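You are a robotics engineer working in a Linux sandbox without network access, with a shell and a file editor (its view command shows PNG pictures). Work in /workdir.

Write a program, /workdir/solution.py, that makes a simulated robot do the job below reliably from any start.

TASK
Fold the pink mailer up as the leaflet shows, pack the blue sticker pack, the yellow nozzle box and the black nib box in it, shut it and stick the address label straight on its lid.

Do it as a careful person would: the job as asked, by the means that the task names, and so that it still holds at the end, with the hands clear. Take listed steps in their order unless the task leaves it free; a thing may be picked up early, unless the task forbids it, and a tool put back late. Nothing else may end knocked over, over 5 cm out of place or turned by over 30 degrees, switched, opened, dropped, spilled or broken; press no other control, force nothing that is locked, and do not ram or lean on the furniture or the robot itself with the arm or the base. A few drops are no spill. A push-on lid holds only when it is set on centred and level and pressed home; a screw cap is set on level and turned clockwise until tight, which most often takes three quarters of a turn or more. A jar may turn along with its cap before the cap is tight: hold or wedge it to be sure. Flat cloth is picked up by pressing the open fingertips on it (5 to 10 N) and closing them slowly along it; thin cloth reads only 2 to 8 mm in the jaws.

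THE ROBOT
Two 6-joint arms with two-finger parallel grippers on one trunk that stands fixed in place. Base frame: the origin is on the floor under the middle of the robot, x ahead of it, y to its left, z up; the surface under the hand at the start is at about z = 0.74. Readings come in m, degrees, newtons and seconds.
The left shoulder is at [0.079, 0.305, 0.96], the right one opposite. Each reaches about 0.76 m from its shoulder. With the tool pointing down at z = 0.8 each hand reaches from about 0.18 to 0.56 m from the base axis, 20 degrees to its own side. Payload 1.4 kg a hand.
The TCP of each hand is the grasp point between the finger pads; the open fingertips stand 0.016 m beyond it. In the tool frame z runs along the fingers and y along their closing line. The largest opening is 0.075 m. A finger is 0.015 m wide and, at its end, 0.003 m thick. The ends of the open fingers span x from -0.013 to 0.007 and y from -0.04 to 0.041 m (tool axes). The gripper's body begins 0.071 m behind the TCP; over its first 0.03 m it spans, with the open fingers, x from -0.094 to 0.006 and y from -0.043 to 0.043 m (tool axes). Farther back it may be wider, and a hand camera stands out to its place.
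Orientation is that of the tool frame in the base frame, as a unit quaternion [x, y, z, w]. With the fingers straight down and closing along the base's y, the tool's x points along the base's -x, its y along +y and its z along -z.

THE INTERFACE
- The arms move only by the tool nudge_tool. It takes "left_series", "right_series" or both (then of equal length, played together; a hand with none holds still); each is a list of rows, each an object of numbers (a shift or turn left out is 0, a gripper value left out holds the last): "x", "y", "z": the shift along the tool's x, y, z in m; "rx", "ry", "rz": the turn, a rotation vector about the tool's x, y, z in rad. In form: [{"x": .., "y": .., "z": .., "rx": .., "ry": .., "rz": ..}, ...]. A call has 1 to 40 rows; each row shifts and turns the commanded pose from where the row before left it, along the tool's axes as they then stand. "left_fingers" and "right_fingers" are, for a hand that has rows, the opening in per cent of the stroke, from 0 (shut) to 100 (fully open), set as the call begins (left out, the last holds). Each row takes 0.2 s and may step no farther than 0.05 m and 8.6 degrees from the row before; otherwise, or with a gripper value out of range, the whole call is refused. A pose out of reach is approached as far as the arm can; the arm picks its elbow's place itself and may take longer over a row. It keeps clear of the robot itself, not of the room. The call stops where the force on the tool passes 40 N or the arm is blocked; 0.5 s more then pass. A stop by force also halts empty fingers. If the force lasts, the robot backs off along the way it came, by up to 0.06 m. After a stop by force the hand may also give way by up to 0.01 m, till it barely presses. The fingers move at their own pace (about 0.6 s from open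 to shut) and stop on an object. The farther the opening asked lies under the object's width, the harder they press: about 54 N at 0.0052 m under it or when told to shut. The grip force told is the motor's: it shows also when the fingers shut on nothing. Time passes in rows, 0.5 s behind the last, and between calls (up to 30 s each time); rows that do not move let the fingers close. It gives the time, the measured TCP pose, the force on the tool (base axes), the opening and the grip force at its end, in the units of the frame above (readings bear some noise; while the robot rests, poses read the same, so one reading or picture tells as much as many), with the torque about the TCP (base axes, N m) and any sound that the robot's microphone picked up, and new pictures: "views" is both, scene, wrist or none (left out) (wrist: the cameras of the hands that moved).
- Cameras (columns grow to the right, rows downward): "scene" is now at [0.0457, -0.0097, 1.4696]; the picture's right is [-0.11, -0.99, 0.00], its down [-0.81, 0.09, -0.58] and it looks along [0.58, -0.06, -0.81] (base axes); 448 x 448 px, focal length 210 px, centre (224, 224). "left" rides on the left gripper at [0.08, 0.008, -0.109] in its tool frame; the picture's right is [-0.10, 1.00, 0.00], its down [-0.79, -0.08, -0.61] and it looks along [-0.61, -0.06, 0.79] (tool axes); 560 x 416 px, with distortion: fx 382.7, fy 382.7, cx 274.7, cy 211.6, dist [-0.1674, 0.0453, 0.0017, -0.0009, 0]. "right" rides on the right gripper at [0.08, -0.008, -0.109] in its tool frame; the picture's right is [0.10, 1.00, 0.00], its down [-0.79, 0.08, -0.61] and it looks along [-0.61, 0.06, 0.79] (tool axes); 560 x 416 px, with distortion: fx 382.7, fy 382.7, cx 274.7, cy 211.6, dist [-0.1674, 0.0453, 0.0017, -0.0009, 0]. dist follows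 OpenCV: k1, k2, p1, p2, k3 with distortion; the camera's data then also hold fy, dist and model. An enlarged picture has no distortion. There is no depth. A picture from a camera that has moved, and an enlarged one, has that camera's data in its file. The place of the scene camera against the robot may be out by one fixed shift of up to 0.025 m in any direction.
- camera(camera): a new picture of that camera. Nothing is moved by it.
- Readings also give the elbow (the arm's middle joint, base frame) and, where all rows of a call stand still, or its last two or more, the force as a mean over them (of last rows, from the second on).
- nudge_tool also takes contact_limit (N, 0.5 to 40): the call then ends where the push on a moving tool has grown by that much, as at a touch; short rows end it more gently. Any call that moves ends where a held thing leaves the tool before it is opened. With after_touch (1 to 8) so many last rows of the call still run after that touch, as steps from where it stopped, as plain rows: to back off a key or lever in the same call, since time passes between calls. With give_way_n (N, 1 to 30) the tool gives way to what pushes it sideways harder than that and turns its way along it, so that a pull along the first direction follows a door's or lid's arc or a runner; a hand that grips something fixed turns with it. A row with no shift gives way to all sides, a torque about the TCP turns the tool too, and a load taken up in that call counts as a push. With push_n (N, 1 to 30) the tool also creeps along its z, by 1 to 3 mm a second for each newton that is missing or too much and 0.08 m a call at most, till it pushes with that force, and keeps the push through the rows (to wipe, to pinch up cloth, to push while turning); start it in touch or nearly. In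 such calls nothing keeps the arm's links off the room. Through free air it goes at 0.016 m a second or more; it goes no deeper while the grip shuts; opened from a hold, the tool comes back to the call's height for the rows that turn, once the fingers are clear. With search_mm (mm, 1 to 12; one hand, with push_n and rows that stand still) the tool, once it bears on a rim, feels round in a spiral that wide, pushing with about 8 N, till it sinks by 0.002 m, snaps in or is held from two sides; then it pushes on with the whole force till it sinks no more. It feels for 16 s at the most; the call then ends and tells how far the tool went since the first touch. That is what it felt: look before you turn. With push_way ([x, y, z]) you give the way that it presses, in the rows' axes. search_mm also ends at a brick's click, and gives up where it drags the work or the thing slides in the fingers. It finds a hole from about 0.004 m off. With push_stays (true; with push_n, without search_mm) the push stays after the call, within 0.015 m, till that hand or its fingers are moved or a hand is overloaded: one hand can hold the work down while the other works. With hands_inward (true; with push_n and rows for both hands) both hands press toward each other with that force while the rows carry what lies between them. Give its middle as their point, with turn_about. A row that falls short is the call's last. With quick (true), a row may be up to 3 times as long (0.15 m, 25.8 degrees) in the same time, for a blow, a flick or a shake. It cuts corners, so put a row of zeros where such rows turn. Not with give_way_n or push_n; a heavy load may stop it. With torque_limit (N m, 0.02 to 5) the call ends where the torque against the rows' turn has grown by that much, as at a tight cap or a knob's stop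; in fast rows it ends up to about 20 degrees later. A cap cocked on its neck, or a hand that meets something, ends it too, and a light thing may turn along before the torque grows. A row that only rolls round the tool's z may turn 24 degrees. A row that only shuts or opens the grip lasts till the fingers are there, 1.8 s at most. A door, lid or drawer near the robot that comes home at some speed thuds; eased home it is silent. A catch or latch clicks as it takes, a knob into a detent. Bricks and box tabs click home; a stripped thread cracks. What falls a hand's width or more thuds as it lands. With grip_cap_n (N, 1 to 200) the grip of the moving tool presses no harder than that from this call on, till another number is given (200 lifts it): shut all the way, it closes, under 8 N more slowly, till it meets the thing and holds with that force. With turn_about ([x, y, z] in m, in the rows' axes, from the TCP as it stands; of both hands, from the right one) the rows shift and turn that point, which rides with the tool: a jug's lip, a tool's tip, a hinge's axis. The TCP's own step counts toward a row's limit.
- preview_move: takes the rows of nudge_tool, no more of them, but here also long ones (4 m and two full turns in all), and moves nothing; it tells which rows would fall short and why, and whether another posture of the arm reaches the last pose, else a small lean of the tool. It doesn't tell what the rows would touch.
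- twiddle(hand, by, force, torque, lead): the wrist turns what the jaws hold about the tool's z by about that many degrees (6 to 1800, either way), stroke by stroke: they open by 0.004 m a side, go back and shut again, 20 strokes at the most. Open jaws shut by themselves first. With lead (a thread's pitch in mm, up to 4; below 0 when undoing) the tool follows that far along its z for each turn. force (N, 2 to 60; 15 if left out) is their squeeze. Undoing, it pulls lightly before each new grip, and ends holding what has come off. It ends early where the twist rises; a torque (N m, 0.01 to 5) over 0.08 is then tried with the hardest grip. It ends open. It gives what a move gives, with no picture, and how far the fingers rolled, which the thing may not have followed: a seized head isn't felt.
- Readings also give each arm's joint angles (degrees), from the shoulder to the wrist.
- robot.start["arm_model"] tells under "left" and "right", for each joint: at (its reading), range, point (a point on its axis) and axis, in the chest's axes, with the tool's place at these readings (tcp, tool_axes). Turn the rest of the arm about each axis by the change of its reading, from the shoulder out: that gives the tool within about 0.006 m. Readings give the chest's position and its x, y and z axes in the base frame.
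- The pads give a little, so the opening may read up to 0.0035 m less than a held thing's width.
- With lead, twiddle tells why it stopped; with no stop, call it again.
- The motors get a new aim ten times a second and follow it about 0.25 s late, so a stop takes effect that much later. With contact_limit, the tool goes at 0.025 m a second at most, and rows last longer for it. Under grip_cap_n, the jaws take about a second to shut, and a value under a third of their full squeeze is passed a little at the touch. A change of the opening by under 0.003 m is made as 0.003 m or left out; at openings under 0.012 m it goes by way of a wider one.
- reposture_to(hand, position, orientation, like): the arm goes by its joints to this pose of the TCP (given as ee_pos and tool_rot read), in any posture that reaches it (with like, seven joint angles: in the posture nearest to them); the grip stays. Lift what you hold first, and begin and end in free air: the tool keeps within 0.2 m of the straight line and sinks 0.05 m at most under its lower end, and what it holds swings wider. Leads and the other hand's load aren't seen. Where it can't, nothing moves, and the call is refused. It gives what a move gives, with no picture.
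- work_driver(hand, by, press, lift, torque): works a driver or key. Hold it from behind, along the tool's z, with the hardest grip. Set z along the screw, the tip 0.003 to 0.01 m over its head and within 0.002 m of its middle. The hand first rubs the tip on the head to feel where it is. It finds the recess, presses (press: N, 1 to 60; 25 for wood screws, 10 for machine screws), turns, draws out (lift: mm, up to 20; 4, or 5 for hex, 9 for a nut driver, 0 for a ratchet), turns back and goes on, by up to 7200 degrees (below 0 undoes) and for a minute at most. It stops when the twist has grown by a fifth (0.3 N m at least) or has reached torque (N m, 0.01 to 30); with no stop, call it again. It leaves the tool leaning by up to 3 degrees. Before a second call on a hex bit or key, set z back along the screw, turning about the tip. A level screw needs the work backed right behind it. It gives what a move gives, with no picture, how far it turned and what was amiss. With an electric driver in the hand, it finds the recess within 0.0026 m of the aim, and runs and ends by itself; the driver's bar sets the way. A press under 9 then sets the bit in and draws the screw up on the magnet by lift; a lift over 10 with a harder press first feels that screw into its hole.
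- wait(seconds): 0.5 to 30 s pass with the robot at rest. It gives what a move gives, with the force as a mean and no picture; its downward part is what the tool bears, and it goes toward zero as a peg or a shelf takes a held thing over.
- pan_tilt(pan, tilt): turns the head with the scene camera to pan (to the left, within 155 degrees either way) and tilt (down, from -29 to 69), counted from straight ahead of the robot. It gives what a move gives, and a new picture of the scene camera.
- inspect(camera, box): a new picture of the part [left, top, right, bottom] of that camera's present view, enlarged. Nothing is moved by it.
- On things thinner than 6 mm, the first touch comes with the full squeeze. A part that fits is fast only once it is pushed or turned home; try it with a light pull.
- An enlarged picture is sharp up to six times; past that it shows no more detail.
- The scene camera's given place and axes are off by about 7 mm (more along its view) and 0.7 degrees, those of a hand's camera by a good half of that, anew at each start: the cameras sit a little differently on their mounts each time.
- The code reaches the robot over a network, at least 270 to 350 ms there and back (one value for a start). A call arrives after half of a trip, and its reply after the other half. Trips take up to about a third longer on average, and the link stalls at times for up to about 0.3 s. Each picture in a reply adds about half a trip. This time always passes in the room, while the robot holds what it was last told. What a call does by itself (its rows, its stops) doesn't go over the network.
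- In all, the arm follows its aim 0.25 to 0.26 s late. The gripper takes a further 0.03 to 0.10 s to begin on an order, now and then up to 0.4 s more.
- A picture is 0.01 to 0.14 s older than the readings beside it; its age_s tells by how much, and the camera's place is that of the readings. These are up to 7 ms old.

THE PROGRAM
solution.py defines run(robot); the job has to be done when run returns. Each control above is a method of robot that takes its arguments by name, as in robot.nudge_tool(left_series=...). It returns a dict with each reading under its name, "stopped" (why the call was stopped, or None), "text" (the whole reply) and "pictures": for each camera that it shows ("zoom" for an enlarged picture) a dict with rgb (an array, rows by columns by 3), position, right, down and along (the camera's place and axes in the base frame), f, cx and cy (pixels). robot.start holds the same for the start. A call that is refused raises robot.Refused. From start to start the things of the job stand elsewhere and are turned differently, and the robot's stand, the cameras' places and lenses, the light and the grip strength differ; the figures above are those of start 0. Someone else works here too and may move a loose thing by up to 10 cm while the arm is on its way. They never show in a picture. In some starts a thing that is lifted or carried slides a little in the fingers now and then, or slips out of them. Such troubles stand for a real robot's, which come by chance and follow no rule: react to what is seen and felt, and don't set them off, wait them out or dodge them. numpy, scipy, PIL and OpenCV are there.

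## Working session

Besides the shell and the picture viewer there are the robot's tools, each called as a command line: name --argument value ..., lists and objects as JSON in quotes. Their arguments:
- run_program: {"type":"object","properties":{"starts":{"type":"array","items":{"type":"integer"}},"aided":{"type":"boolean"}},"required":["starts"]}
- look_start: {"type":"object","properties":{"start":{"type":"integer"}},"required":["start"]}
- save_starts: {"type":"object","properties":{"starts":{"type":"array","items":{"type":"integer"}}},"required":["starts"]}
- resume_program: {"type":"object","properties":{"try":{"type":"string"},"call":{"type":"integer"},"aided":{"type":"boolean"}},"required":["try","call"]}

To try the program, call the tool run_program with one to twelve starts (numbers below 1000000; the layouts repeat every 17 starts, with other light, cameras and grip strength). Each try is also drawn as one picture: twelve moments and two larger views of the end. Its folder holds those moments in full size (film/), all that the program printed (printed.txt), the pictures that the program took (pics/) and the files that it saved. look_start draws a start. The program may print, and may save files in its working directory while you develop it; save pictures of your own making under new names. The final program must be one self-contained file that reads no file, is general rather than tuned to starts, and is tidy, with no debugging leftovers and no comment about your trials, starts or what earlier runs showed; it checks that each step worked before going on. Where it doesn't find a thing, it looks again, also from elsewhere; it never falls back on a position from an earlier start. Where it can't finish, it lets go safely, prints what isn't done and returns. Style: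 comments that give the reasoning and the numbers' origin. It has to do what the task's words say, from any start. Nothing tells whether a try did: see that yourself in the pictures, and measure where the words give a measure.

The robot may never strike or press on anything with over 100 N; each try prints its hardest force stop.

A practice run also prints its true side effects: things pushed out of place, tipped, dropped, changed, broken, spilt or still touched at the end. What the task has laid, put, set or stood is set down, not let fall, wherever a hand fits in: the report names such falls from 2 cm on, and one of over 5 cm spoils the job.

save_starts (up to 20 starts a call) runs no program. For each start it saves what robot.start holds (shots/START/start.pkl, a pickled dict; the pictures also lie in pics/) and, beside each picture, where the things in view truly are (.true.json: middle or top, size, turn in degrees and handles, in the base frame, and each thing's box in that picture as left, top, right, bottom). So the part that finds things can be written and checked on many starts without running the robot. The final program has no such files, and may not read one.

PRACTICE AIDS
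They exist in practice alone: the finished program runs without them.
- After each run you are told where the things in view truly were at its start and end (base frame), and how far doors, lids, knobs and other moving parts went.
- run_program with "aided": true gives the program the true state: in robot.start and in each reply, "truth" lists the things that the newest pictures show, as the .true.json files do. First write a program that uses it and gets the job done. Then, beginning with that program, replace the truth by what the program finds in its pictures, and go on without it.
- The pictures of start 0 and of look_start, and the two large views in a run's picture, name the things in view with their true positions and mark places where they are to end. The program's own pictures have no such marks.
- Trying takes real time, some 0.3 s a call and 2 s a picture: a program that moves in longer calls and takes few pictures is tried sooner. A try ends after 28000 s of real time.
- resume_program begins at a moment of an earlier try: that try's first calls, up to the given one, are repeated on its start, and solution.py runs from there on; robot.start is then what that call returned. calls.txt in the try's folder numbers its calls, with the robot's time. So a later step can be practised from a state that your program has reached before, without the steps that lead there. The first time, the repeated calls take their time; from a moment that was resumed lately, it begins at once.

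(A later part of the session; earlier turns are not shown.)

```bash
cd /workdir; ls; wc -l src/* dev/*.py
```

```text
__pycache__
b.sh
dev
geo.py
last.sh
mk.sh
mont.py
pics
res.py
runs
shots
solution.py
src
start0
state
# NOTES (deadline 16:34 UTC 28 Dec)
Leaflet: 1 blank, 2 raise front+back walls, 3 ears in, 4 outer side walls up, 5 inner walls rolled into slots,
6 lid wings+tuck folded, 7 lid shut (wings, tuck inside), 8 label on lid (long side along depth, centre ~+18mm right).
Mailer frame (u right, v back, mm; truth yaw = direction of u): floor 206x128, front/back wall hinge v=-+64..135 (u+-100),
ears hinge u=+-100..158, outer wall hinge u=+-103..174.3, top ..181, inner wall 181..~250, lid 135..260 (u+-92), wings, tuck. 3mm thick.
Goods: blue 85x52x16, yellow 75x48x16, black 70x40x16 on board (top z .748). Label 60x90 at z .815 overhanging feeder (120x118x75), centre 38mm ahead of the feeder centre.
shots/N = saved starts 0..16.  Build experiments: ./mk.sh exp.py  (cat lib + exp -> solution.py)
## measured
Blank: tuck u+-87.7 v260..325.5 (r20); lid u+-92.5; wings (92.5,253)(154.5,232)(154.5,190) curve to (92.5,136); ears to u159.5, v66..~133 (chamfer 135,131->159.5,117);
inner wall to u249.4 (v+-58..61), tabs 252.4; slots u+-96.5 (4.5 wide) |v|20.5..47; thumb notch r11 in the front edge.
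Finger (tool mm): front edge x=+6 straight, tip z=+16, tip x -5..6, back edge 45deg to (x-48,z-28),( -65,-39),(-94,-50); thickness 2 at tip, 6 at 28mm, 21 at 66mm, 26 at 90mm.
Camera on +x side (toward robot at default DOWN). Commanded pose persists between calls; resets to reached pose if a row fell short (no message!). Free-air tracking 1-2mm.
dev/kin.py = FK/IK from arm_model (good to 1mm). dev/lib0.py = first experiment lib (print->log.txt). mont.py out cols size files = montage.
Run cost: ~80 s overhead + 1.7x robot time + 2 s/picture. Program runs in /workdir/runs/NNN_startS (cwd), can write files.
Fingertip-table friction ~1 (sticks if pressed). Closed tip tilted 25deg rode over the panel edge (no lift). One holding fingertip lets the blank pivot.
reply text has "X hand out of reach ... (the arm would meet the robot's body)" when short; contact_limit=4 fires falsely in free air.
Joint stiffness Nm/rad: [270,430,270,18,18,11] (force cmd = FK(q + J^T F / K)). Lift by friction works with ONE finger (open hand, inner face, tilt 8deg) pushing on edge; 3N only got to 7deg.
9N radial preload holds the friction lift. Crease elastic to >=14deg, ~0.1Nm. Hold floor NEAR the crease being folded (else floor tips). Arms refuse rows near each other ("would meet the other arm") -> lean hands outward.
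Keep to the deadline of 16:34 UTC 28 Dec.
   274 src/a_motion.py
    55 src/b_mailer.py
   330 src/c_eyes.py
    38 src/d_hands.py
    57 src/e_seeing.py
   287 src/f_fold.py
    45 src/g_pack.py
   117 src/h_lid.py
    55 src/i_label.py
     5 dev/a.py
    48 dev/cal.py
    25 dev/cal2.py
    20 dev/calls.py
    37 dev/col.py
    12 dev/cpl.py
   116 dev/dbg.py
    30 dev/e1.py
    20 dev/e2.py
    25 dev/e3.py
    41 dev/e4.py
    17 dev/e5.py
    63 dev/e6.py
    65 dev/e7.py
    17 dev/e8.py
    26 dev/e9.py
    31 dev/kin.py
    24 dev/lay.py
    20 dev/lay2.py
    81 dev/lib0.py
    43 dev/lib1.py
   123 dev/lib2.py
    57 dev/mock.py
    12 dev/ov.py
    18 dev/prim.py
    12 dev/q.py
    27 dev/q1.py
    36 dev/q2.py
    22 dev/q3.py
    18 dev/q4.py
    14 dev/q5.py
     8 dev/q6.py
    24 dev/qq.py
    38 dev/rect.py
    21 dev/stiff.py
    12 dev/t1.py
    12 dev/t2.py
    14 dev/t3.py
    32 dev/t4.py
    13 dev/things.py
    22 dev/tips.py
    56 dev/x1.py
    44 dev/x2.py
    86 dev/x3.py
    17 dev/zb.py
  2762 total
```

```bash
cd /workdir; cat src/a_motion.py src/b_mailer.py
```

```text
import numpy as np
import cv2
from scipy.ndimage import map_coordinates
from scipy.optimize import least_squares
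from scipy.spatial.transform import Rotation

# All lengths are in mm, angles in degrees and forces in N. The world frame is the base frame
# lowered to the table top. The box frame has its origin under the middle of the mailer's floor,
# U to the right along the front wall, V toward the lid and Z up.
U, V, Z = np.eye(3)
ZERO = np.zeros(3)
TABLE = np.array([0.0, 0.0, 740.0])
LEFT, RIGHT = -1, 1                     # a side is the sign of its U coordinate
NAME = {LEFT: "left", RIGHT: "right"}
TIP = np.array([0.0, 0.0, 16.0])        # the fingertips in the tool frame
OPEN = 75.0


class Failed(Exception):
    """A step did not work and cannot be mended."""


def vec(*values):
    return np.array(values, float)


def sin(angle):
    return np.sin(np.radians(angle))


def cos(angle):
    return np.cos(np.radians(angle))


def wrap(angle, period=360.0):
    return (angle + period / 2) % period - period / 2


def cross(a, b):
    """The cross product along the last axis, several times quicker than numpy's for small arrays."""
    return a[..., [1, 2, 0]] * b[..., [2, 0, 1]] - a[..., [2, 0, 1]] * b[..., [1, 2, 0]]


def spin(rotvec):
    """The matrix of a rotation vector in radians."""
    return cv2.Rodrigues(np.asarray(rotvec, float))[0]


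def turn(axis, angle):
    return spin(np.radians(angle) * np.asarray(axis, float) / np.linalg.norm(axis))


def unspin(matrix):
    return Rotation.from_matrix(matrix).as_rotvec()


def tool(camera, *leans):
    """Fingers down with the hand camera toward `camera`; each (way, angle) tips the wrist that way."""
    rot = np.column_stack([camera, cross(-Z, camera), -Z])
    for way, angle in leans:
        rot = turn(cross(Z, way), angle) @ rot
    return rot


def finger(rot, way, gap):
    """The inner edge, in the tool frame, of the tip of the finger that lies toward `way`."""
    return TIP + np.sign(rot[:, 1] @ way) * gap / 2 * V


class Frame:
    """A place and a turn on the table. Yaw 0 is square to the robot, with V pointing ahead."""

    def __init__(self, x, y, yaw):
        self.origin, self.yaw = vec(x, y, 0), yaw
        self.rot = turn(Z, yaw - 90)

    def world(self, points):
        return np.asarray(points) @ self.rot.T + self.origin

    def local(self, points):
        return (np.asarray(points) - self.origin) @ self.rot

    def pose(self, place, rot, force=ZERO, point=TIP):
        return Pose(self.world(place), self.rot @ rot, self.rot @ force, point)


class Pose:
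    """The tool's `point` at `place`, turned by `rot` and pushing with `force`, in the world frame."""

    def __init__(self, place, rot, force=ZERO, point=TIP):
        self.place, self.rot, self.force, self.point = place, rot, force, point

    def at(self, point):
        return self.place + self.rot @ (point - self.point)

    def moved(self, shift=ZERO, force=ZERO):
        return Pose(self.place + shift, self.rot, force, self.point)

    def toward(self, other, share):
        start = self.at(other.point)
        return Pose(start + share * (other.place - start),
                    spin(share * unspin(other.rot @ self.rot.T)) @ self.rot,
                    self.force + share * (other.force - self.force), other.point)


class Arm:
    """One arm: its kinematics, how it truly stands against its readings, and its last command."""

    JOINTS = [0, 1, 3, 4, 5, 6]         # the third of the seven listed joints is fixed
    # N mm per radian, measured by pressing on the table. Commanding the deflection that a force
    # causes lets a soft arm push with a known force and keep its fingertip in place.
    STIFFNESS = 1000 * vec(270, 430, 270, 18, 18, 11)

    def __init__(self, start, side):
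        self.name = NAME[side]
        model = start["arm_model"][self.name]
        chest, axes = 1000 * np.array(start["chest position"]) - TABLE, np.array(start["chest axes"])
        self.home = np.radians(model["at"])[self.JOINTS]
        self.low, self.high = np.radians(model["range"])[self.JOINTS].T
        self.points = 1000 * np.array(model["point"])[self.JOINTS] @ axes + chest
        self.axes = np.array(model["axis"])[self.JOINTS] @ axes
        self.axes /= np.linalg.norm(self.axes, axis=1, keepdims=True)
        self.tcp = 1000 * np.array(model["tcp"]) @ axes + chest
        self.rot = spin(unspin((np.array(model["tool_axes"]) @ axes).T))
        self.offsets = np.zeros(6)      # true joint angles less the read ones
        self.shift = np.zeros(3)        # true place of the shoulder less the modelled one
        self.mount = np.zeros(6)        # the hand camera's error on its mount: shift, rotation vector
        self.longer = 0.0               # how much lower the fingertips touch than the camera showed
        self.read(start)
        self.rebase()

    def read(self, reply):
        self.joints = np.radians(reply[self.name + "_joint angles"])[self.JOINTS]
        self.reading = (1000 * np.array(reply[self.name + "_ee_pos"]) - TABLE,
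                        Rotation.from_quat(reply[self.name + "_tool_rot"]).as_matrix())
        self.gap = 1000 * reply[self.name + "_finger_gap"]
        self.force = np.array(reply[self.name + "_force"])

    def rebase(self):
        """After a stop the robot's command is the pose that it has reached."""
        self.command, self.aim, self.seed = self.reading, self.here(), self.joints + self.offsets

    def chain(self, joints):
        """The TCP, the tool's rotation, and a point and the axis of each joint."""
        rot, shift, points, axes = np.eye(3), ZERO, np.empty((6, 3)), np.empty((6, 3))
        for i in range(6):
            points[i], axes[i] = rot @ self.points[i] + shift, rot @ self.axes[i]
            step = spin(axes[i] * (joints[i] - self.home[i]))
            rot, shift = step @ rot, step @ (shift - points[i]) + points[i]
        return rot @ self.tcp + shift, rot @ self.rot, points, axes

    def true_pose(self, joints, reading):
        """The read pose, corrected by what the joint offsets do to the model."""
        place, rot = self.chain(joints)[:2]
        true_place, true_rot = self.chain(joints + self.offsets)[:2]
        return reading[0] + true_place - place + self.shift, true_rot @ rot.T @ reading[1]

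    def here(self, point=TIP):
        place, rot = self.true_pose(self.joints, self.reading)
        return Pose(place + rot @ point, rot, ZERO, point)

    def lengthen(self, error):
        self.longer, self.shift = self.longer + error, self.shift - error * Z
        self.aim = self.aim.moved(-error * Z, self.aim.force)

    def solve(self, pose, seed=None, margin=1.0):
        """True joint angles for a pose, `margin` degrees inside their limits, and the miss in mm."""
        joints = self.seed if seed is None else seed
        target, room = pose.at(ZERO) - self.shift, np.radians(margin)
        for _ in range(40):
            place, rot, points, axes = self.chain(joints)
            error = np.r_[target - place, 200 * unspin(pose.rot @ rot.T)]
            if np.linalg.norm(error) < 0.02:
                break
            jacobian = np.r_[cross(axes, place - points).T, 200 * axes.T]
            step = jacobian.T @ np.linalg.solve(jacobian @ jacobian.T + 50 * np.eye(6), error)
            joints = np.clip(joints + step / max(1, np.abs(step).max() / 0.4),
                             self.low + self.offsets + room, self.high + self.offsets - room)
        return joints, np.linalg.norm(error)

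    def order(self, pose):
        """The pose to command, in the robot's own terms, so that the tool truly gets to `pose`."""
        self.seed, self.miss = self.solve(pose)
        if self.miss > 1:               # at a joint's limit the search can stray; start it afresh
            self.seed, self.miss = min((self.seed, self.miss), self.solve(pose, self.home), key=lambda found: found[1])
        points, axes = self.chain(self.seed)[2:]
        bend = cross(axes, pose.place - self.shift - points) @ pose.force / self.STIFFNESS
        return self.chain(np.clip(self.seed - self.offsets + bend, self.low + 0.01, self.high - 0.01))[:2]


class Rig:
    """Both arms and the cameras, moved through lists of poses."""

    def __init__(self, robot):
        self.robot = robot
        self.arm = {side: Arm(robot.start, side) for side in NAME}
        self.reply = robot.start
        self.heard = ""
        self.slack = {}                 # holds that a stop has undone, to be taken up with the next move

    def take(self, reply):
        self.reply = reply
        self.heard += reply["text"]
        for arm in self.arm.values():
            arm.read(reply)
        return reply

    def rows(self, ways, step):
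        """Commands for each hand along its way; the hands reach their n-th poses together."""
        commands = {side: [self.arm[side].command] for side in ways}
        for i in range(max(map(len, ways.values()))):
            legs = {side: (self.arm[side].aim, way[min(i, len(way) - 1)]) for side, way in ways.items()}
            count = 1
            for a, b in legs.values():
                length = max(np.linalg.norm(b.at(p) - a.at(p)) for p in (ZERO, b.point))
                angle = np.degrees(np.linalg.norm(unspin(b.rot @ a.rot.T)))
                # Forces are ramped by 5 N a row, so that the arm does not ring.
                count = max(count, length / step, angle / 7.5, np.linalg.norm(b.force - a.force) / 5)
            count = int(np.ceil(count - 1e-6))
            for k in range(1, count + 1):
                for side, (a, b) in legs.items():
                    commands[side].append(self.arm[side].order(a.toward(b, k / count)))
                    self.arm[side].aim = b
        rows = {side: [] for side in ways}
        for k in range(len(commands[side]) - 1):
            legs = {side: (*c[k], c[k + 1][0] - c[k][0], unspin(c[k][1].T @ c[k + 1][1]))
                    for side, c in commands.items()}
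            # A row may step 50 mm and 8.6 degrees (0.15 rad) at most.
            parts = int(max(max(np.linalg.norm(d) / 49, np.linalg.norm(w) / 0.147)
                            for _, _, d, w in legs.values())) + 1
            for side, (_, rot, shift, twist) in legs.items():
                for j in range(parts):
                    local = (rot @ spin(twist * j / parts)).T @ shift / 1000
                    rows[side].append(np.r_[local, twist] / parts)
        return rows

    def go(self, ways, step=45.0, gaps=None, hold=0, views=None, **options):
        """Move along `ways` (side: a pose or a list of them) at `step` mm a row, then rest `hold` rows.

        `gaps` (side: opening) are set as the move begins. Returns whether the move ran to its end.
        """
        moving = list(ways)
        ways = {side: way if isinstance(way, list) else [way] for side, way in {**self.slack, **ways}.items()}
        self.slack = {}
        rows = {side: r + [np.zeros(6)] * hold for side, r in self.rows(ways, step).items()}
        total = len(next(iter(rows.values())))
        for first in range(0, total, 40):
            call = dict(options, views=views) if views and first + 40 >= total else dict(options)
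            for side, series in rows.items():
                arm, series = self.arm[side], series[first:first + 40]
                call[arm.name + "_series"] = [dict(zip(("x", "y", "z", "rx", "ry", "rz"), map(float, row)))
                                              for row in series]
                if gaps and side in gaps:
                    call[arm.name + "_fingers"] = float(np.clip(100 * gaps[side] / OPEN, 0, 100))
                for row in series:
                    place, rot = arm.command
                    arm.command = place + rot @ (1000 * row[:3]), rot @ spin(row[3:])
            reply = self.take(self.robot.nudge_tool(**call))
            short = [side for side in NAME if reply["stopped"] or NAME[side] + " hand out of reach" in reply["text"]]
            for side in short:
                if side not in moving and self.arm[side].aim.force.any():
                    self.slack[side] = self.arm[side].aim
                self.arm[side].rebase()
            if short:
                return False
        return True

    def move(self, side, way, step=45.0, gap=None, **options):
        return self.go({side: way}, step, None if gap is None else {side: gap}, **options)

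    def grip(self, side, gap, hold=3, **options):
        """Set the opening without moving. Returns the opening reached."""
        self.move(side, self.arm[side].aim, gap=gap, hold=hold, **options)
        return self.arm[side].gap


# The blank's die line, measured in pictures: for each panel its parent, its crease (a point and the
# way in which the panel runs out from it) and its outline. Side panels are given for the right side.
CARD = 3.0
MIDDLE_PANELS = {
    "floor": (None, None, None, [(-103, -64), (103, -64), (103, 64), (-103, 64)]),
    "front": ("floor", (0, -64), (0, -1), [(-100, -135), (100, -135), (100, -64), (-100, -64)]),
    "back": ("floor", (0, 64), (0, 1), [(-100, 64), (100, 64), (100, 135), (-100, 135)]),
    "lid": ("back", (0, 135), (0, 1), [(-92.5, 135), (92.5, 135), (92.5, 260), (-92.5, 260)]),
    "tuck": ("lid", (0, 260), (0, 1), [(-87.7, 260), (87.7, 260), (87.7, 305.5), (82, 319.6), (67.7, 325.5),
                                       (-67.7, 325.5), (-82, 319.6), (-87.7, 305.5)]),
}
SIDE_PANELS = {
    "front ear": ("front", (100, 0), (1, 0), [(100, -134), (135, -131), (159.5, -117), (159.5, -66), (100, -66)]),
    "back ear": ("back", (100, 0), (1, 0), [(100, 66), (159.5, 66), (159.5, 117), (135, 131), (100, 134)]),
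    "outer": ("floor", (103, 0), (1, 0), [(103, -65), (174.3, -65), (174.3, 65), (103, 65)]),
    "top": ("outer", (174.3, 0), (1, 0), [(174.3, -61), (181, -61), (181, 61), (174.3, 61)]),
    "inner": ("top", (181, 0), (1, 0), [(181, -61), (249.4, -58), (249.4, 58), (181, 61)]),
    "wing": ("lid", (92.5, 0), (1, 0), [(92.5, 136), (112, 141), (130, 154), (144, 171), (154.5, 190),
                                        (154.5, 232), (92.5, 253)]),
}


def panel_table():
    """Panels by name, or by (name, side): parent, crease point, crease axis, outline."""
    table = {}
    for side, panels in ((None, MIDDLE_PANELS), (LEFT, SIDE_PANELS), (RIGHT, SIDE_PANELS)):
        mirror = vec(side or 1, 1, 1)
        for name, (parent, point, way, outline) in panels.items():
            corners = np.column_stack([outline, np.zeros(len(outline))]) * mirror
            crease = (vec(*point, CARD / 2) * mirror, cross(vec(*way, 0) * mirror, Z)) if parent else (None, None)
            table[(name, side) if side else name] = ((parent, side) if parent in SIDE_PANELS else parent,
                                                     *crease, corners[::side or 1])
    return table


PANELS = panel_table()


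def fold(angles):
    """Rotation and shift of each panel in the box frame when the creases stand at `angles`."""
    placed = {"floor": (np.eye(3), ZERO)}
    for key, (parent, point, axis, _) in PANELS.items():
        if parent:
            rot, shift = placed[parent]
            bend = turn(axis, angles.get(key, 0.0))
            placed[key] = rot @ bend, shift + rot @ (point - bend @ point)
    return placed


def slabs(angles):
    """The corners of each panel's two faces in the box frame."""
    return {key: np.r_[PANELS[key][3], PANELS[key][3] + CARD * Z] @ rot.T + shift
            for key, (rot, shift) in fold(angles).items()}
```

```bash
cd /workdir; cat src/d_hands.py src/f_fold.py
```

```text
class Hands:
    """Moves that all steps share. Places are in the box frame."""

    def at(self, place, rot, force=ZERO, point=TIP):
        return self.box.pose(vec(*place), rot, force, point)

    def felt(self, side):
        """Where the point that the hand was last aimed by has got to."""
        arm = self.rig.arm[side]
        return self.box.local(arm.here(arm.aim.point).place)

    def way_to(self, side, pose, height):
        """Straight up to `height`, across and down to `pose`."""
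        now = self.rig.arm[side].aim
        rise = [p.moved(max(0.0, height - p.at(TIP)[2]) * Z) for p in (now, pose)]
        return rise + [pose]

    def hop(self, poses, height, gaps=None, **options):
        return self.rig.go({side: self.way_to(side, pose, height) for side, pose in poses.items()},
                           gaps=gaps, **options)

    def unload(self, side):
        """End a push before the hand leaves, or its sprung-back arm would drag the card."""
        return self.rig.move(side, self.rig.arm[side].aim.moved())

    def take_stand(self, side, pose, place, rot, force, height):
        """This hand goes to `pose`; the other holds the card down at `place` with its shut fingertips."""
        work, hold = self.way_to(side, pose, height), self.way_to(-side, self.at((*place, 14), rot), height)
        # The working hand makes room before the other comes in.
        self.rig.go({side: work, -side: hold[:1] + hold}, gaps={side: WIDE, -side: 0})
        self.st('hop') #dbg
        self.press(-side, place, rot, force)

    def press(self, side, place, rot, force):
        self.rig.move(side, [self.at((*place, 8), rot), self.at((*place, CARD), rot, -5 * Z)], 6, hold=1)
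        self.rig.move(side, self.at((*place, self.felt(side)[2]), rot, (4 - force) * Z))


PALM = vec(6, 0, -71)                   # the front edge of the gripper's body in the tool frame
WIDE = 64.0                             # the opening at which one finger works and the other is clear


class Folding(Seeing):
    """Steps 2 to 5 of the leaflet."""

    def lift_edge(self, side, edge, inward, length, rot, top=60):
        """Raise a flat flap by friction: a fingertip is pushed against its edge and led along its arc."""
        arm, edge, point = self.rig.arm[side], vec(*edge, 0), finger(rot, -inward, WIDE)

        def at(place, force=ZERO):
            return self.at(place, rot, force, point)

        def arc(angle):
            radial, up = cos(angle) * inward - sin(angle) * Z, sin(angle) * inward + cos(angle) * Z
            return at(start + length * (inward - radial), min(8, 4 + 1.5 * angle) * radial + min(angle / 5, 2) * up)
        for clearance in (6, 8, 4.5, 10):
            clear = edge - clearance * inward
            self.rig.move(side, [at(clear + 25 * Z), at(clear + 8 * Z)], 25, gap=WIDE, hold=1)
            aim = clear + (clear + 8 * Z - self.felt(side))
            self.rig.move(side, at(aim, -8 * Z), 3, hold=1)
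            self.st('touch', side) #dbg
            # The rubber tip sticks to the table till its load is nearly gone. Eased off by half a
            # millimetre a row it then slides into the edge; any faster and it shoots over the card.
            start = aim + self.felt(side)[2] * Z + clearance * inward
            rises = [*np.arange(0, 3.5, 0.5), 3.6, 4.4, 6, 8.5, 12, 17, 22]
            self.rig.move(side, [at(start, 4 * inward - 4 * Z)] + [arc(np.degrees(rise / length)) for rise in rises])
            self.st('22', side, -side) #dbg
            # A tip that has slipped off springs inward by the 17 mm or so that the push bends the arm.
            lifted = (self.felt(side) - edge) @ inward < 13
            if lifted:
                self.rig.move(side, [arc(a) for a in range(26, top + 1, 6)])
                self.st('top', side, -side) #dbg
            self.rig.move(side, [arm.aim.moved(force=arm.aim.force / 3), arm.aim.moved(self.box.rot @ (8 * Z - 30 * inward))], 12)
            if lifted:
                return
        raise Failed("a flap does not lift off the table")

    def fold_flat(self, side, crease, inward, length, rot, hold, start=28, push=0.0, end=180):
        """Push a flap that rests at `start` over until it lies on the card: only then does it rest upright."""
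        crease, radius, point = vec(*crease, CARD), length - 20, finger(rot, -inward, WIDE)
        deep = min(15, length * sin(start) + 1)

        def at(place, force=ZERO):
            return self.at(crease + place, rot, force, point)

        def on_edge(angle, force):
            return at((length * sin(angle) - deep) * Z - length * cos(angle) * inward, force * inward)

        def on_face(angle, force=0.0):
            return at(radius * (sin(angle) * Z - cos(angle) * inward), force * (sin(angle) * inward + cos(angle) * Z))
        # The tip rises with the flap's edge at first: sliding up the pad it would lock by friction.
        self.rig.move(side, [at(height * Z - (length + 9) * inward) for height in (45, 4 if push == 0 else 0)], 25, gap=WIDE)
        self.rig.move(side, [at(on_edge(start, 0).place[2] * Z - CARD * Z - (length * cos(start) - 2) * inward), on_edge(start + 1, push * 0.6)]
                      + [on_edge(a, push) for a in np.linspace(start + 5, 45, 4)], 8)
        self.st('45', side, -side) #dbg
        self.rig.move(side, [on_edge(a, push * share) for a, share in ((56, 0.9), (67, 0.75), (78, 0.65))], 10)
        self.st('78', side, -side) #dbg
        self.rig.move(side, [on_face(a, 0.7 * push) for a in range(92, 130, 12)], 10)
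        self.st('128', side, -side) #dbg
        flat = [on_face(a) for a in range(140, 170, 12)] + [at(radius * inward + 3 * Z, -8 * Z)]
        self.rig.move(side, flat if end == 180 else on_face(end, 0.7 * push), 10, hold=hold)
        self.st('flat', side, -side) #dbg
        self.rig.move(side, [on_face(a) for a in (min(150, end), 120, 90)] + [at(height * Z - 25 * inward) for height in (radius, 95)], 25)
        self.st('rest', side) #dbg

    def slide_blank(self, target):
        """Two fingertips on the side walls slide and turn the blank."""
        way = turn(Z, -wrap(self.box.yaw - target.yaw) / 2) @ U
        rot = {s: target.rot @ tool(-V, (s * U, 12), (-V, 8)) for s in NAME}
        frames = [Frame(*(self.box.origin + k * (target.origin - self.box.origin))[:2],
                        self.box.yaw + k * wrap(target.yaw - self.box.yaw)) for k in np.linspace(0, 1.2, 7)]
        spots = {s: [f.world(s * 140 * way + CARD * Z) for f in frames] for s in NAME}
        self.hop({s: Pose(p[0] + 10 * Z, rot[s]) for s, p in spots.items()}, 110, {LEFT: 0, RIGHT: 0})
        self.rig.go({s: [Pose(p[0], rot[s]), Pose(p[0], rot[s], -12 * Z)] for s, p in spots.items()}, 6, hold=1)
        if not self.touched:
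            # Under this load the middle of the tips reads 2.3 mm over the table when they are on the card.
            for arm in self.rig.arm.values():
                arm.lengthen(np.clip(arm.here().place[2] - 2.3, -4, 4))
                print('longer', round(arm.longer, 1)) #dbg
            self.touched = True
        slip = {s: self.rig.arm[s].here().place - p[0] for s, p in spots.items()}
        # The card slides on the table at a third of the load; the rubber tips hold three times that.
        pull = {s: 4 * (p[-1] - p[0]) / max(10, np.linalg.norm(p[-1] - p[0])) - 12 * Z for s, p in spots.items()}
        self.rig.go({s: [Pose(q, rot[s], pull[s]) for q in p[1:]] for s, p in spots.items()}, 15)
        aims = {s: p[-1] for s, p in spots.items()}
        for _ in range(2):
            lag = {s: (spots[s][-1] + slip[s] - self.rig.arm[s].here().place) * (U + V) for s in NAME}
            if max(map(np.linalg.norm, lag.values())) > 3:
                aims = {s: aims[s] + lag[s] for s in NAME}
                self.rig.go({s: Pose(aims[s], rot[s], pull[s]) for s in NAME}, 8)
        ends = {s: self.rig.arm[s].here().place * (U + V) + CARD * Z for s in NAME}
        self.rig.go({s: [Pose(p, rot[s], -12 * Z), Pose(p, rot[s]), Pose(p + 30 * Z, rot[s])] for s, p in ends.items()}, 12)
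        self.box = target

    def square_blank(self):
        self.table_edge, target = (200, Frame(*MOCK_BOX, 0)) if MOCK else choose_place(self.scene, self.box)
        self.touched = False
        print('target', self.table_edge, target.origin, target.yaw) #dbg
        for _ in range(4):
            self.slide_blank(target)
            self.st('dragged') #dbg
            self.relocate()
            miss = self.box.origin - target.origin
            if abs(miss[0]) < 6 and abs(miss[1]) < 10 and abs(self.box.yaw - target.yaw) < 3:
                return

    def crease_back_ear(self, side):
        out = side * U
        rot = tool(-V, (out, 8), (-V, 4))
        self.take_stand(side, self.at((side * 130, 92, 40), rot), (-side * 35, 45), tool(-V, (-out, 25), (-V, 10)), 22, 100)
        self.st('hold', -side) #dbg
        self.lift_edge(side, (side * 159.5, 92), -out, 60, rot)
        self.fold_flat(side, (side * 100, 92), -out, 60, tool(-V, (out, 22), (-V, 10)), 5)
        self.hint({('back ear', side): 95}) #dbg
        self.unload(-side)

    def pinch_front(self, side):
        """The front crease is too stiff for a push on the edge alone. So one fingertip stands on the crease,
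        the other closes into the thumb notch, and the hand rolls over the first one."""
        arm, rot, far = self.rig.arm[side], tool(side * U, (-V, 2)), vec(0, -64, CARD)
        point = finger(rot, V, OPEN)
        self.hop({side: self.at(far + 8 * Z, rot, ZERO, point), -side: self.at((-side * 200, 0, 150), tool(-V, (-side * U, 15)))},
                 60, {side: OPEN, -side: 0}, hold=1)
        aim = far + (far + 8 * Z - self.felt(side))
        # 20 N bends the wrist enough to level the two tips on table and card.
        self.rig.move(side, [self.at(aim, rot, ZERO, point), self.at(aim - 37 * V - 2 * Z, rot, -20 * Z)], 3, hold=1)
        self.st('press', side) #dbg
        pinched = self.rig.move(side, arm.aim, gap=0, hold=6, grip_cap_n=12) and arm.gap > 55
        self.st('shut', side) #dbg
        if pinched or MOCK:
            point = finger(rot, V, arm.gap if not MOCK else 62)
            pivot = self.box.local(arm.here(point).place)
            pinched = self.rig.move(side, [self.at(pivot, turn(-U, a) @ rot, -22 * Z, point)
                                           for a in (1, 2, 3, 4, 6, 8, 10, 12, 15, 18, 21, 25, 30, 35)], hold=8) and arm.gap > 52
            self.st('35', side) #dbg
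        self.rig.move(side, arm.aim.moved(), gap=OPEN, hold=2)
        self.rig.move(side, arm.aim.moved(40 * Z))
        self.st('rest') #dbg
        return pinched or MOCK

    def fold_front(self, side):
        out = side * U
        for _ in range(3):
            pinched = self.pinch_front(side)
            self.relocate()
            if pinched:
                break
        rot, hold, u = tool(out, (out, 31), (-V, 6)), tool(-V, (V, 3), (-out, 38)), side * 70
        self.take_stand(side, self.at((u, -111, 50), rot), (side * 3, 28), hold, 30, 60)
        self.st('hold', -side) #dbg
        self.hint({'front': 12}) #dbg
        holder = self.rig.arm[-side].aim
        self.rig.move(-side, holder.moved(force=holder.force - 4 * self.box.rot @ V))
        self.hint({'front': 90}) #dbg
        self.fold_flat(side, (u, -64), V, 71, rot, 30, 12, 8, 138)
        self.unload(-side)

    def sweep(self, side, crease, along, inward, rot, radius, gap, squeeze, hold):
        """Fold a flap flat in the air. It runs out `along` from the crease and is to turn `inward`."""
        point = finger(rot, inward, gap)
        arc = [self.at(crease + radius * (cos(a) * along + sin(a) * inward), rot, ZERO, point)
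               for a in range(-50, 161, 15)]
        self.rig.move(side, arc, 12)
        self.st('swept', side, -side) #dbg
        self.rig.move(side, self.at(crease - radius * along + 2 * inward, rot), 5, gap=0, hold=hold, grip_cap_n=squeeze)
        self.st('clamped', side, -side) #dbg

    def fold_front_ear(self, side):
        out = side * U
        rot, hold = tool(out, (out, 33)), tool(-out, (-out, 33))
        self.rig.go({-side: self.way_to(-side, self.at((-side * 68, -64, 50), hold), 110),
                     side: self.way_to(side, self.at((side * 123, -92, 42), rot, ZERO, finger(rot, V, 52)), 110)},
                    gaps={side: 52, -side: 50})
        self.rig.grip(-side, 0, grip_cap_n=40)
        self.st('wall held', -side) #dbg
        self.sweep(side, vec(side * 100, -64, 42), out, V, rot, 36, 52, 15, 10)
        self.rig.move(side, self.at((side * 64, -62, 42), rot), gap=52, hold=2)
        self.rig.move(side, [self.at((side * 64, -62, 100), rot)], 20)
        self.rig.grip(-side, 50)
        self.hint({('front ear', side): 95}) #dbg
        self.st('ear', side) #dbg

    def raise_side(self, side):
        out = side * U
        rot, hold = tool(-V, (out, 8)), tool(-V, (-V, 15), (-out, 18))
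        self.take_stand(side, self.at((side * 220, 0, 40), rot), (-side * 12, -5), hold, 22, 130)
        self.st('hold', -side) #dbg
        self.lift_edge(side, (side * 249.4, 0), -out, 72, rot)
        self.rig.move(side, self.at((side * 262, 0, 95), rot), 25)
        self.rig.grip(side, 0)
        self.rig.move(side, [self.at((side * 262, 0, 14), rot), self.at((side * 252, 0, 7), rot)], 25)
        rot = tool(-V, (out, 25))
        self.st('before', side) #dbg
        self.rig.move(side, [self.at((side * (103 + 118 * cos(a)), 0, 118 * sin(a)), tool(-V, (out, min(25, 8 + a / 2))))
                             for a in range(10, 61, 10)], 15)
        self.st(60, side, -side) #dbg
        self.rig.move(side, [self.at((side * (103 + 118 * cos(a)), 0, 118 * sin(a)), rot) for a in range(70, 101, 10)]
                      + [self.at((side * 62, 0, 100), rot)], 15)
        self.st(110, side, -side) #dbg
        self.rig.move(side, [self.at((side * 110, 0, 118), rot), self.at((side * 170, 0, 105), rot),
                             self.at((side * 200, 0, 105), rot), self.at((side * 200, 0, 160), rot)], 25)
        self.hint({('outer', side): 40, ('top', side): 10, ('inner', side): 35}) #dbg
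        self.st('rest', side) #dbg
        self.unload(-side)

    def raise_back(self, side):
        """Swing the back wall upright by its ears, hand over hand. This hand ends up holding it."""
        crease = vec(0, 64, CARD / 2)

        def on_ear(hand, slant, angle, above=0.0):
            """The hand on its ear, leaning `slant` degrees less than the wall has turned."""
            rot = tool(-V, (-V, angle - slant))
            return self.at(crease + turn(U, angle) @ vec(hand * 99, 38, 38) - above * rot[:, 2], rot)
        grips = ((side, -6, 0, 33), (-side, 19, 32, 57), (side, 44, 56, 90))
        self.hop({hand: on_ear(hand, slant, start, 45) for hand, slant, start, _ in grips[:2]}, 130, {LEFT: 36, RIGHT: 36})
        for i, (hand, slant, start, end) in enumerate(grips):
            self.rig.move(hand, [on_ear(hand, slant, start, 45), on_ear(hand, slant, start)], 20)
            self.rig.grip(hand, 0, grip_cap_n=200)
            self.st('ear held', hand) #dbg
            if i:
                self.rig.grip(-hand, 36)
                aside = on_ear(-hand, 30, 57, 60) if i == 1 else self.at((-hand * 170, 0, 130), tool(-V, (-V, 30), (-hand * U, 20)))
                self.rig.move(-hand, [on_ear(-hand, grips[i - 1][1], start, 40), aside], 25)
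            self.hint({'back': (start + end) / 2}) if i == 9 else 0 #dbg
            self.rig.move(hand, [on_ear(hand, slant, a) for a in np.linspace(start, end, 6)[1:]])
            self.hint({'back': end}) #dbg
            self.st('swung', hand) #dbg
        self.rig.move(side, self.rig.arm[side].aim.moved(force=-16 * Z), hold=1)
        self.st('held', side) #dbg

    def roll_side(self, side):
        """Raise a side's outer wall and roll its inner wall over the ears until both tabs click into the floor."""
        out, v = side * U, 16
        self.rig.heard = ""

        def rot(tilt):
            return tool(-V, (-V, 44), (out, tilt))

        def inner(centre, radius, angle, tilt, push=0.0):
            """The inner fingertip `angle` inward of straight above `centre`, pushing on along its arc."""
            radial, onward = cos(angle) * Z - sin(angle) * out, -sin(angle) * Z - cos(angle) * out
            return self.at(103 * out + v * V + centre * Z + radius * radial, rot(tilt), push * onward, finger(rot(tilt), -out, 56))

        def outer(tilt, gap, z, force=0.0):
            return self.at((side * 104.5, v, z), rot(tilt), -force * Z, finger(rot(tilt), out, gap))
        self.hop({side: inner(1.5, 140, -62, 20)}, 135, {side: 56})
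        self.st('ready', side, -side) #dbg
        self.hint({(k, side): 90 for k in ('outer', 'top', 'inner')}) #dbg
        self.rig.move(side, [inner(1.5, 104, a, t, 1.5) for a, t in ((-52, 24), (-35, 32), (-15, 40), (0, 40))]
                      + [inner(73, 36, a, 40, 3) for a in range(25, 116, 15)], 10)
        self.st('L', side, -side) #dbg
        for tilt, gap, z in ((24, 44, 32), (0, 40, 28)):
            for _ in range(3):
                if self.rig.move(side, outer(tilt, gap, z, 2), gap=gap, hold=1, grip_cap_n=20):
                    break
            self.st(tilt, side, -side) #dbg

        def on_ridge(gap, z, force):
            """The palm over the rolled edge, with the outer fingertip against the wall."""
            palm = PALM + finger(rot(0), out, gap - 12) - TIP
            return self.at((side * 98.5, v - 65, z), rot(0), -force * Z, palm)
        # The rolled edge now stands 5 mm too high for the tabs to reach their slots. Leaning as it does,
        # the hand gets its palm down on that edge before its fingertips reach the floor.
        for gap, z, force in ((40, 81, 3), (40, 78, 10), (40, 76.5, 16), (40, 75, 22), (30, 74.5, 22), (20, 74.5, 22), (13, 74.5, 22), (0, 74.5, 22)):
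            self.rig.move(side, on_ridge(max(gap, 10), z, force), 4, gap=gap, hold=3)
            self.st((gap, z, force), side, -side) #dbg
        if 'click' in self.rig.heard or MOCK:
            return self.rig.move(side, on_ridge(10, 74.5, 16))
        raise Failed("the tabs of a side wall do not lock")

    def roll_sides(self, holder):
        self.roll_side(-holder)
        self.unload(holder)
        self.rig.grip(holder, 40)
        self.st('let go', LEFT, RIGHT) #dbg
        self.roll_side(holder)
        # Both hands now slide the box to where the lid is easiest to reach, on the patch that the blank covered.
        grips = {s: self.rig.arm[s].here() for s in NAME}
        start, self.box = self.box, Frame(410, self.box.origin[1] - np.clip(self.box.origin[1], -145, 145), 0)
        self.rig.go({s: [grip, self.at(start.local(grip.place), start.rot.T @ grip.rot)] for s, grip in grips.items()}, 15, hold=1)
        self.rig.go({s: self.rig.arm[s].aim for s in NAME}, gaps={LEFT: 36, RIGHT: 36}, hold=3)
        self.rig.go({s: self.rig.arm[s].aim.moved(100 * Z) for s in NAME}, 25)
        self.st('rolled', LEFT, RIGHT) #dbg
```

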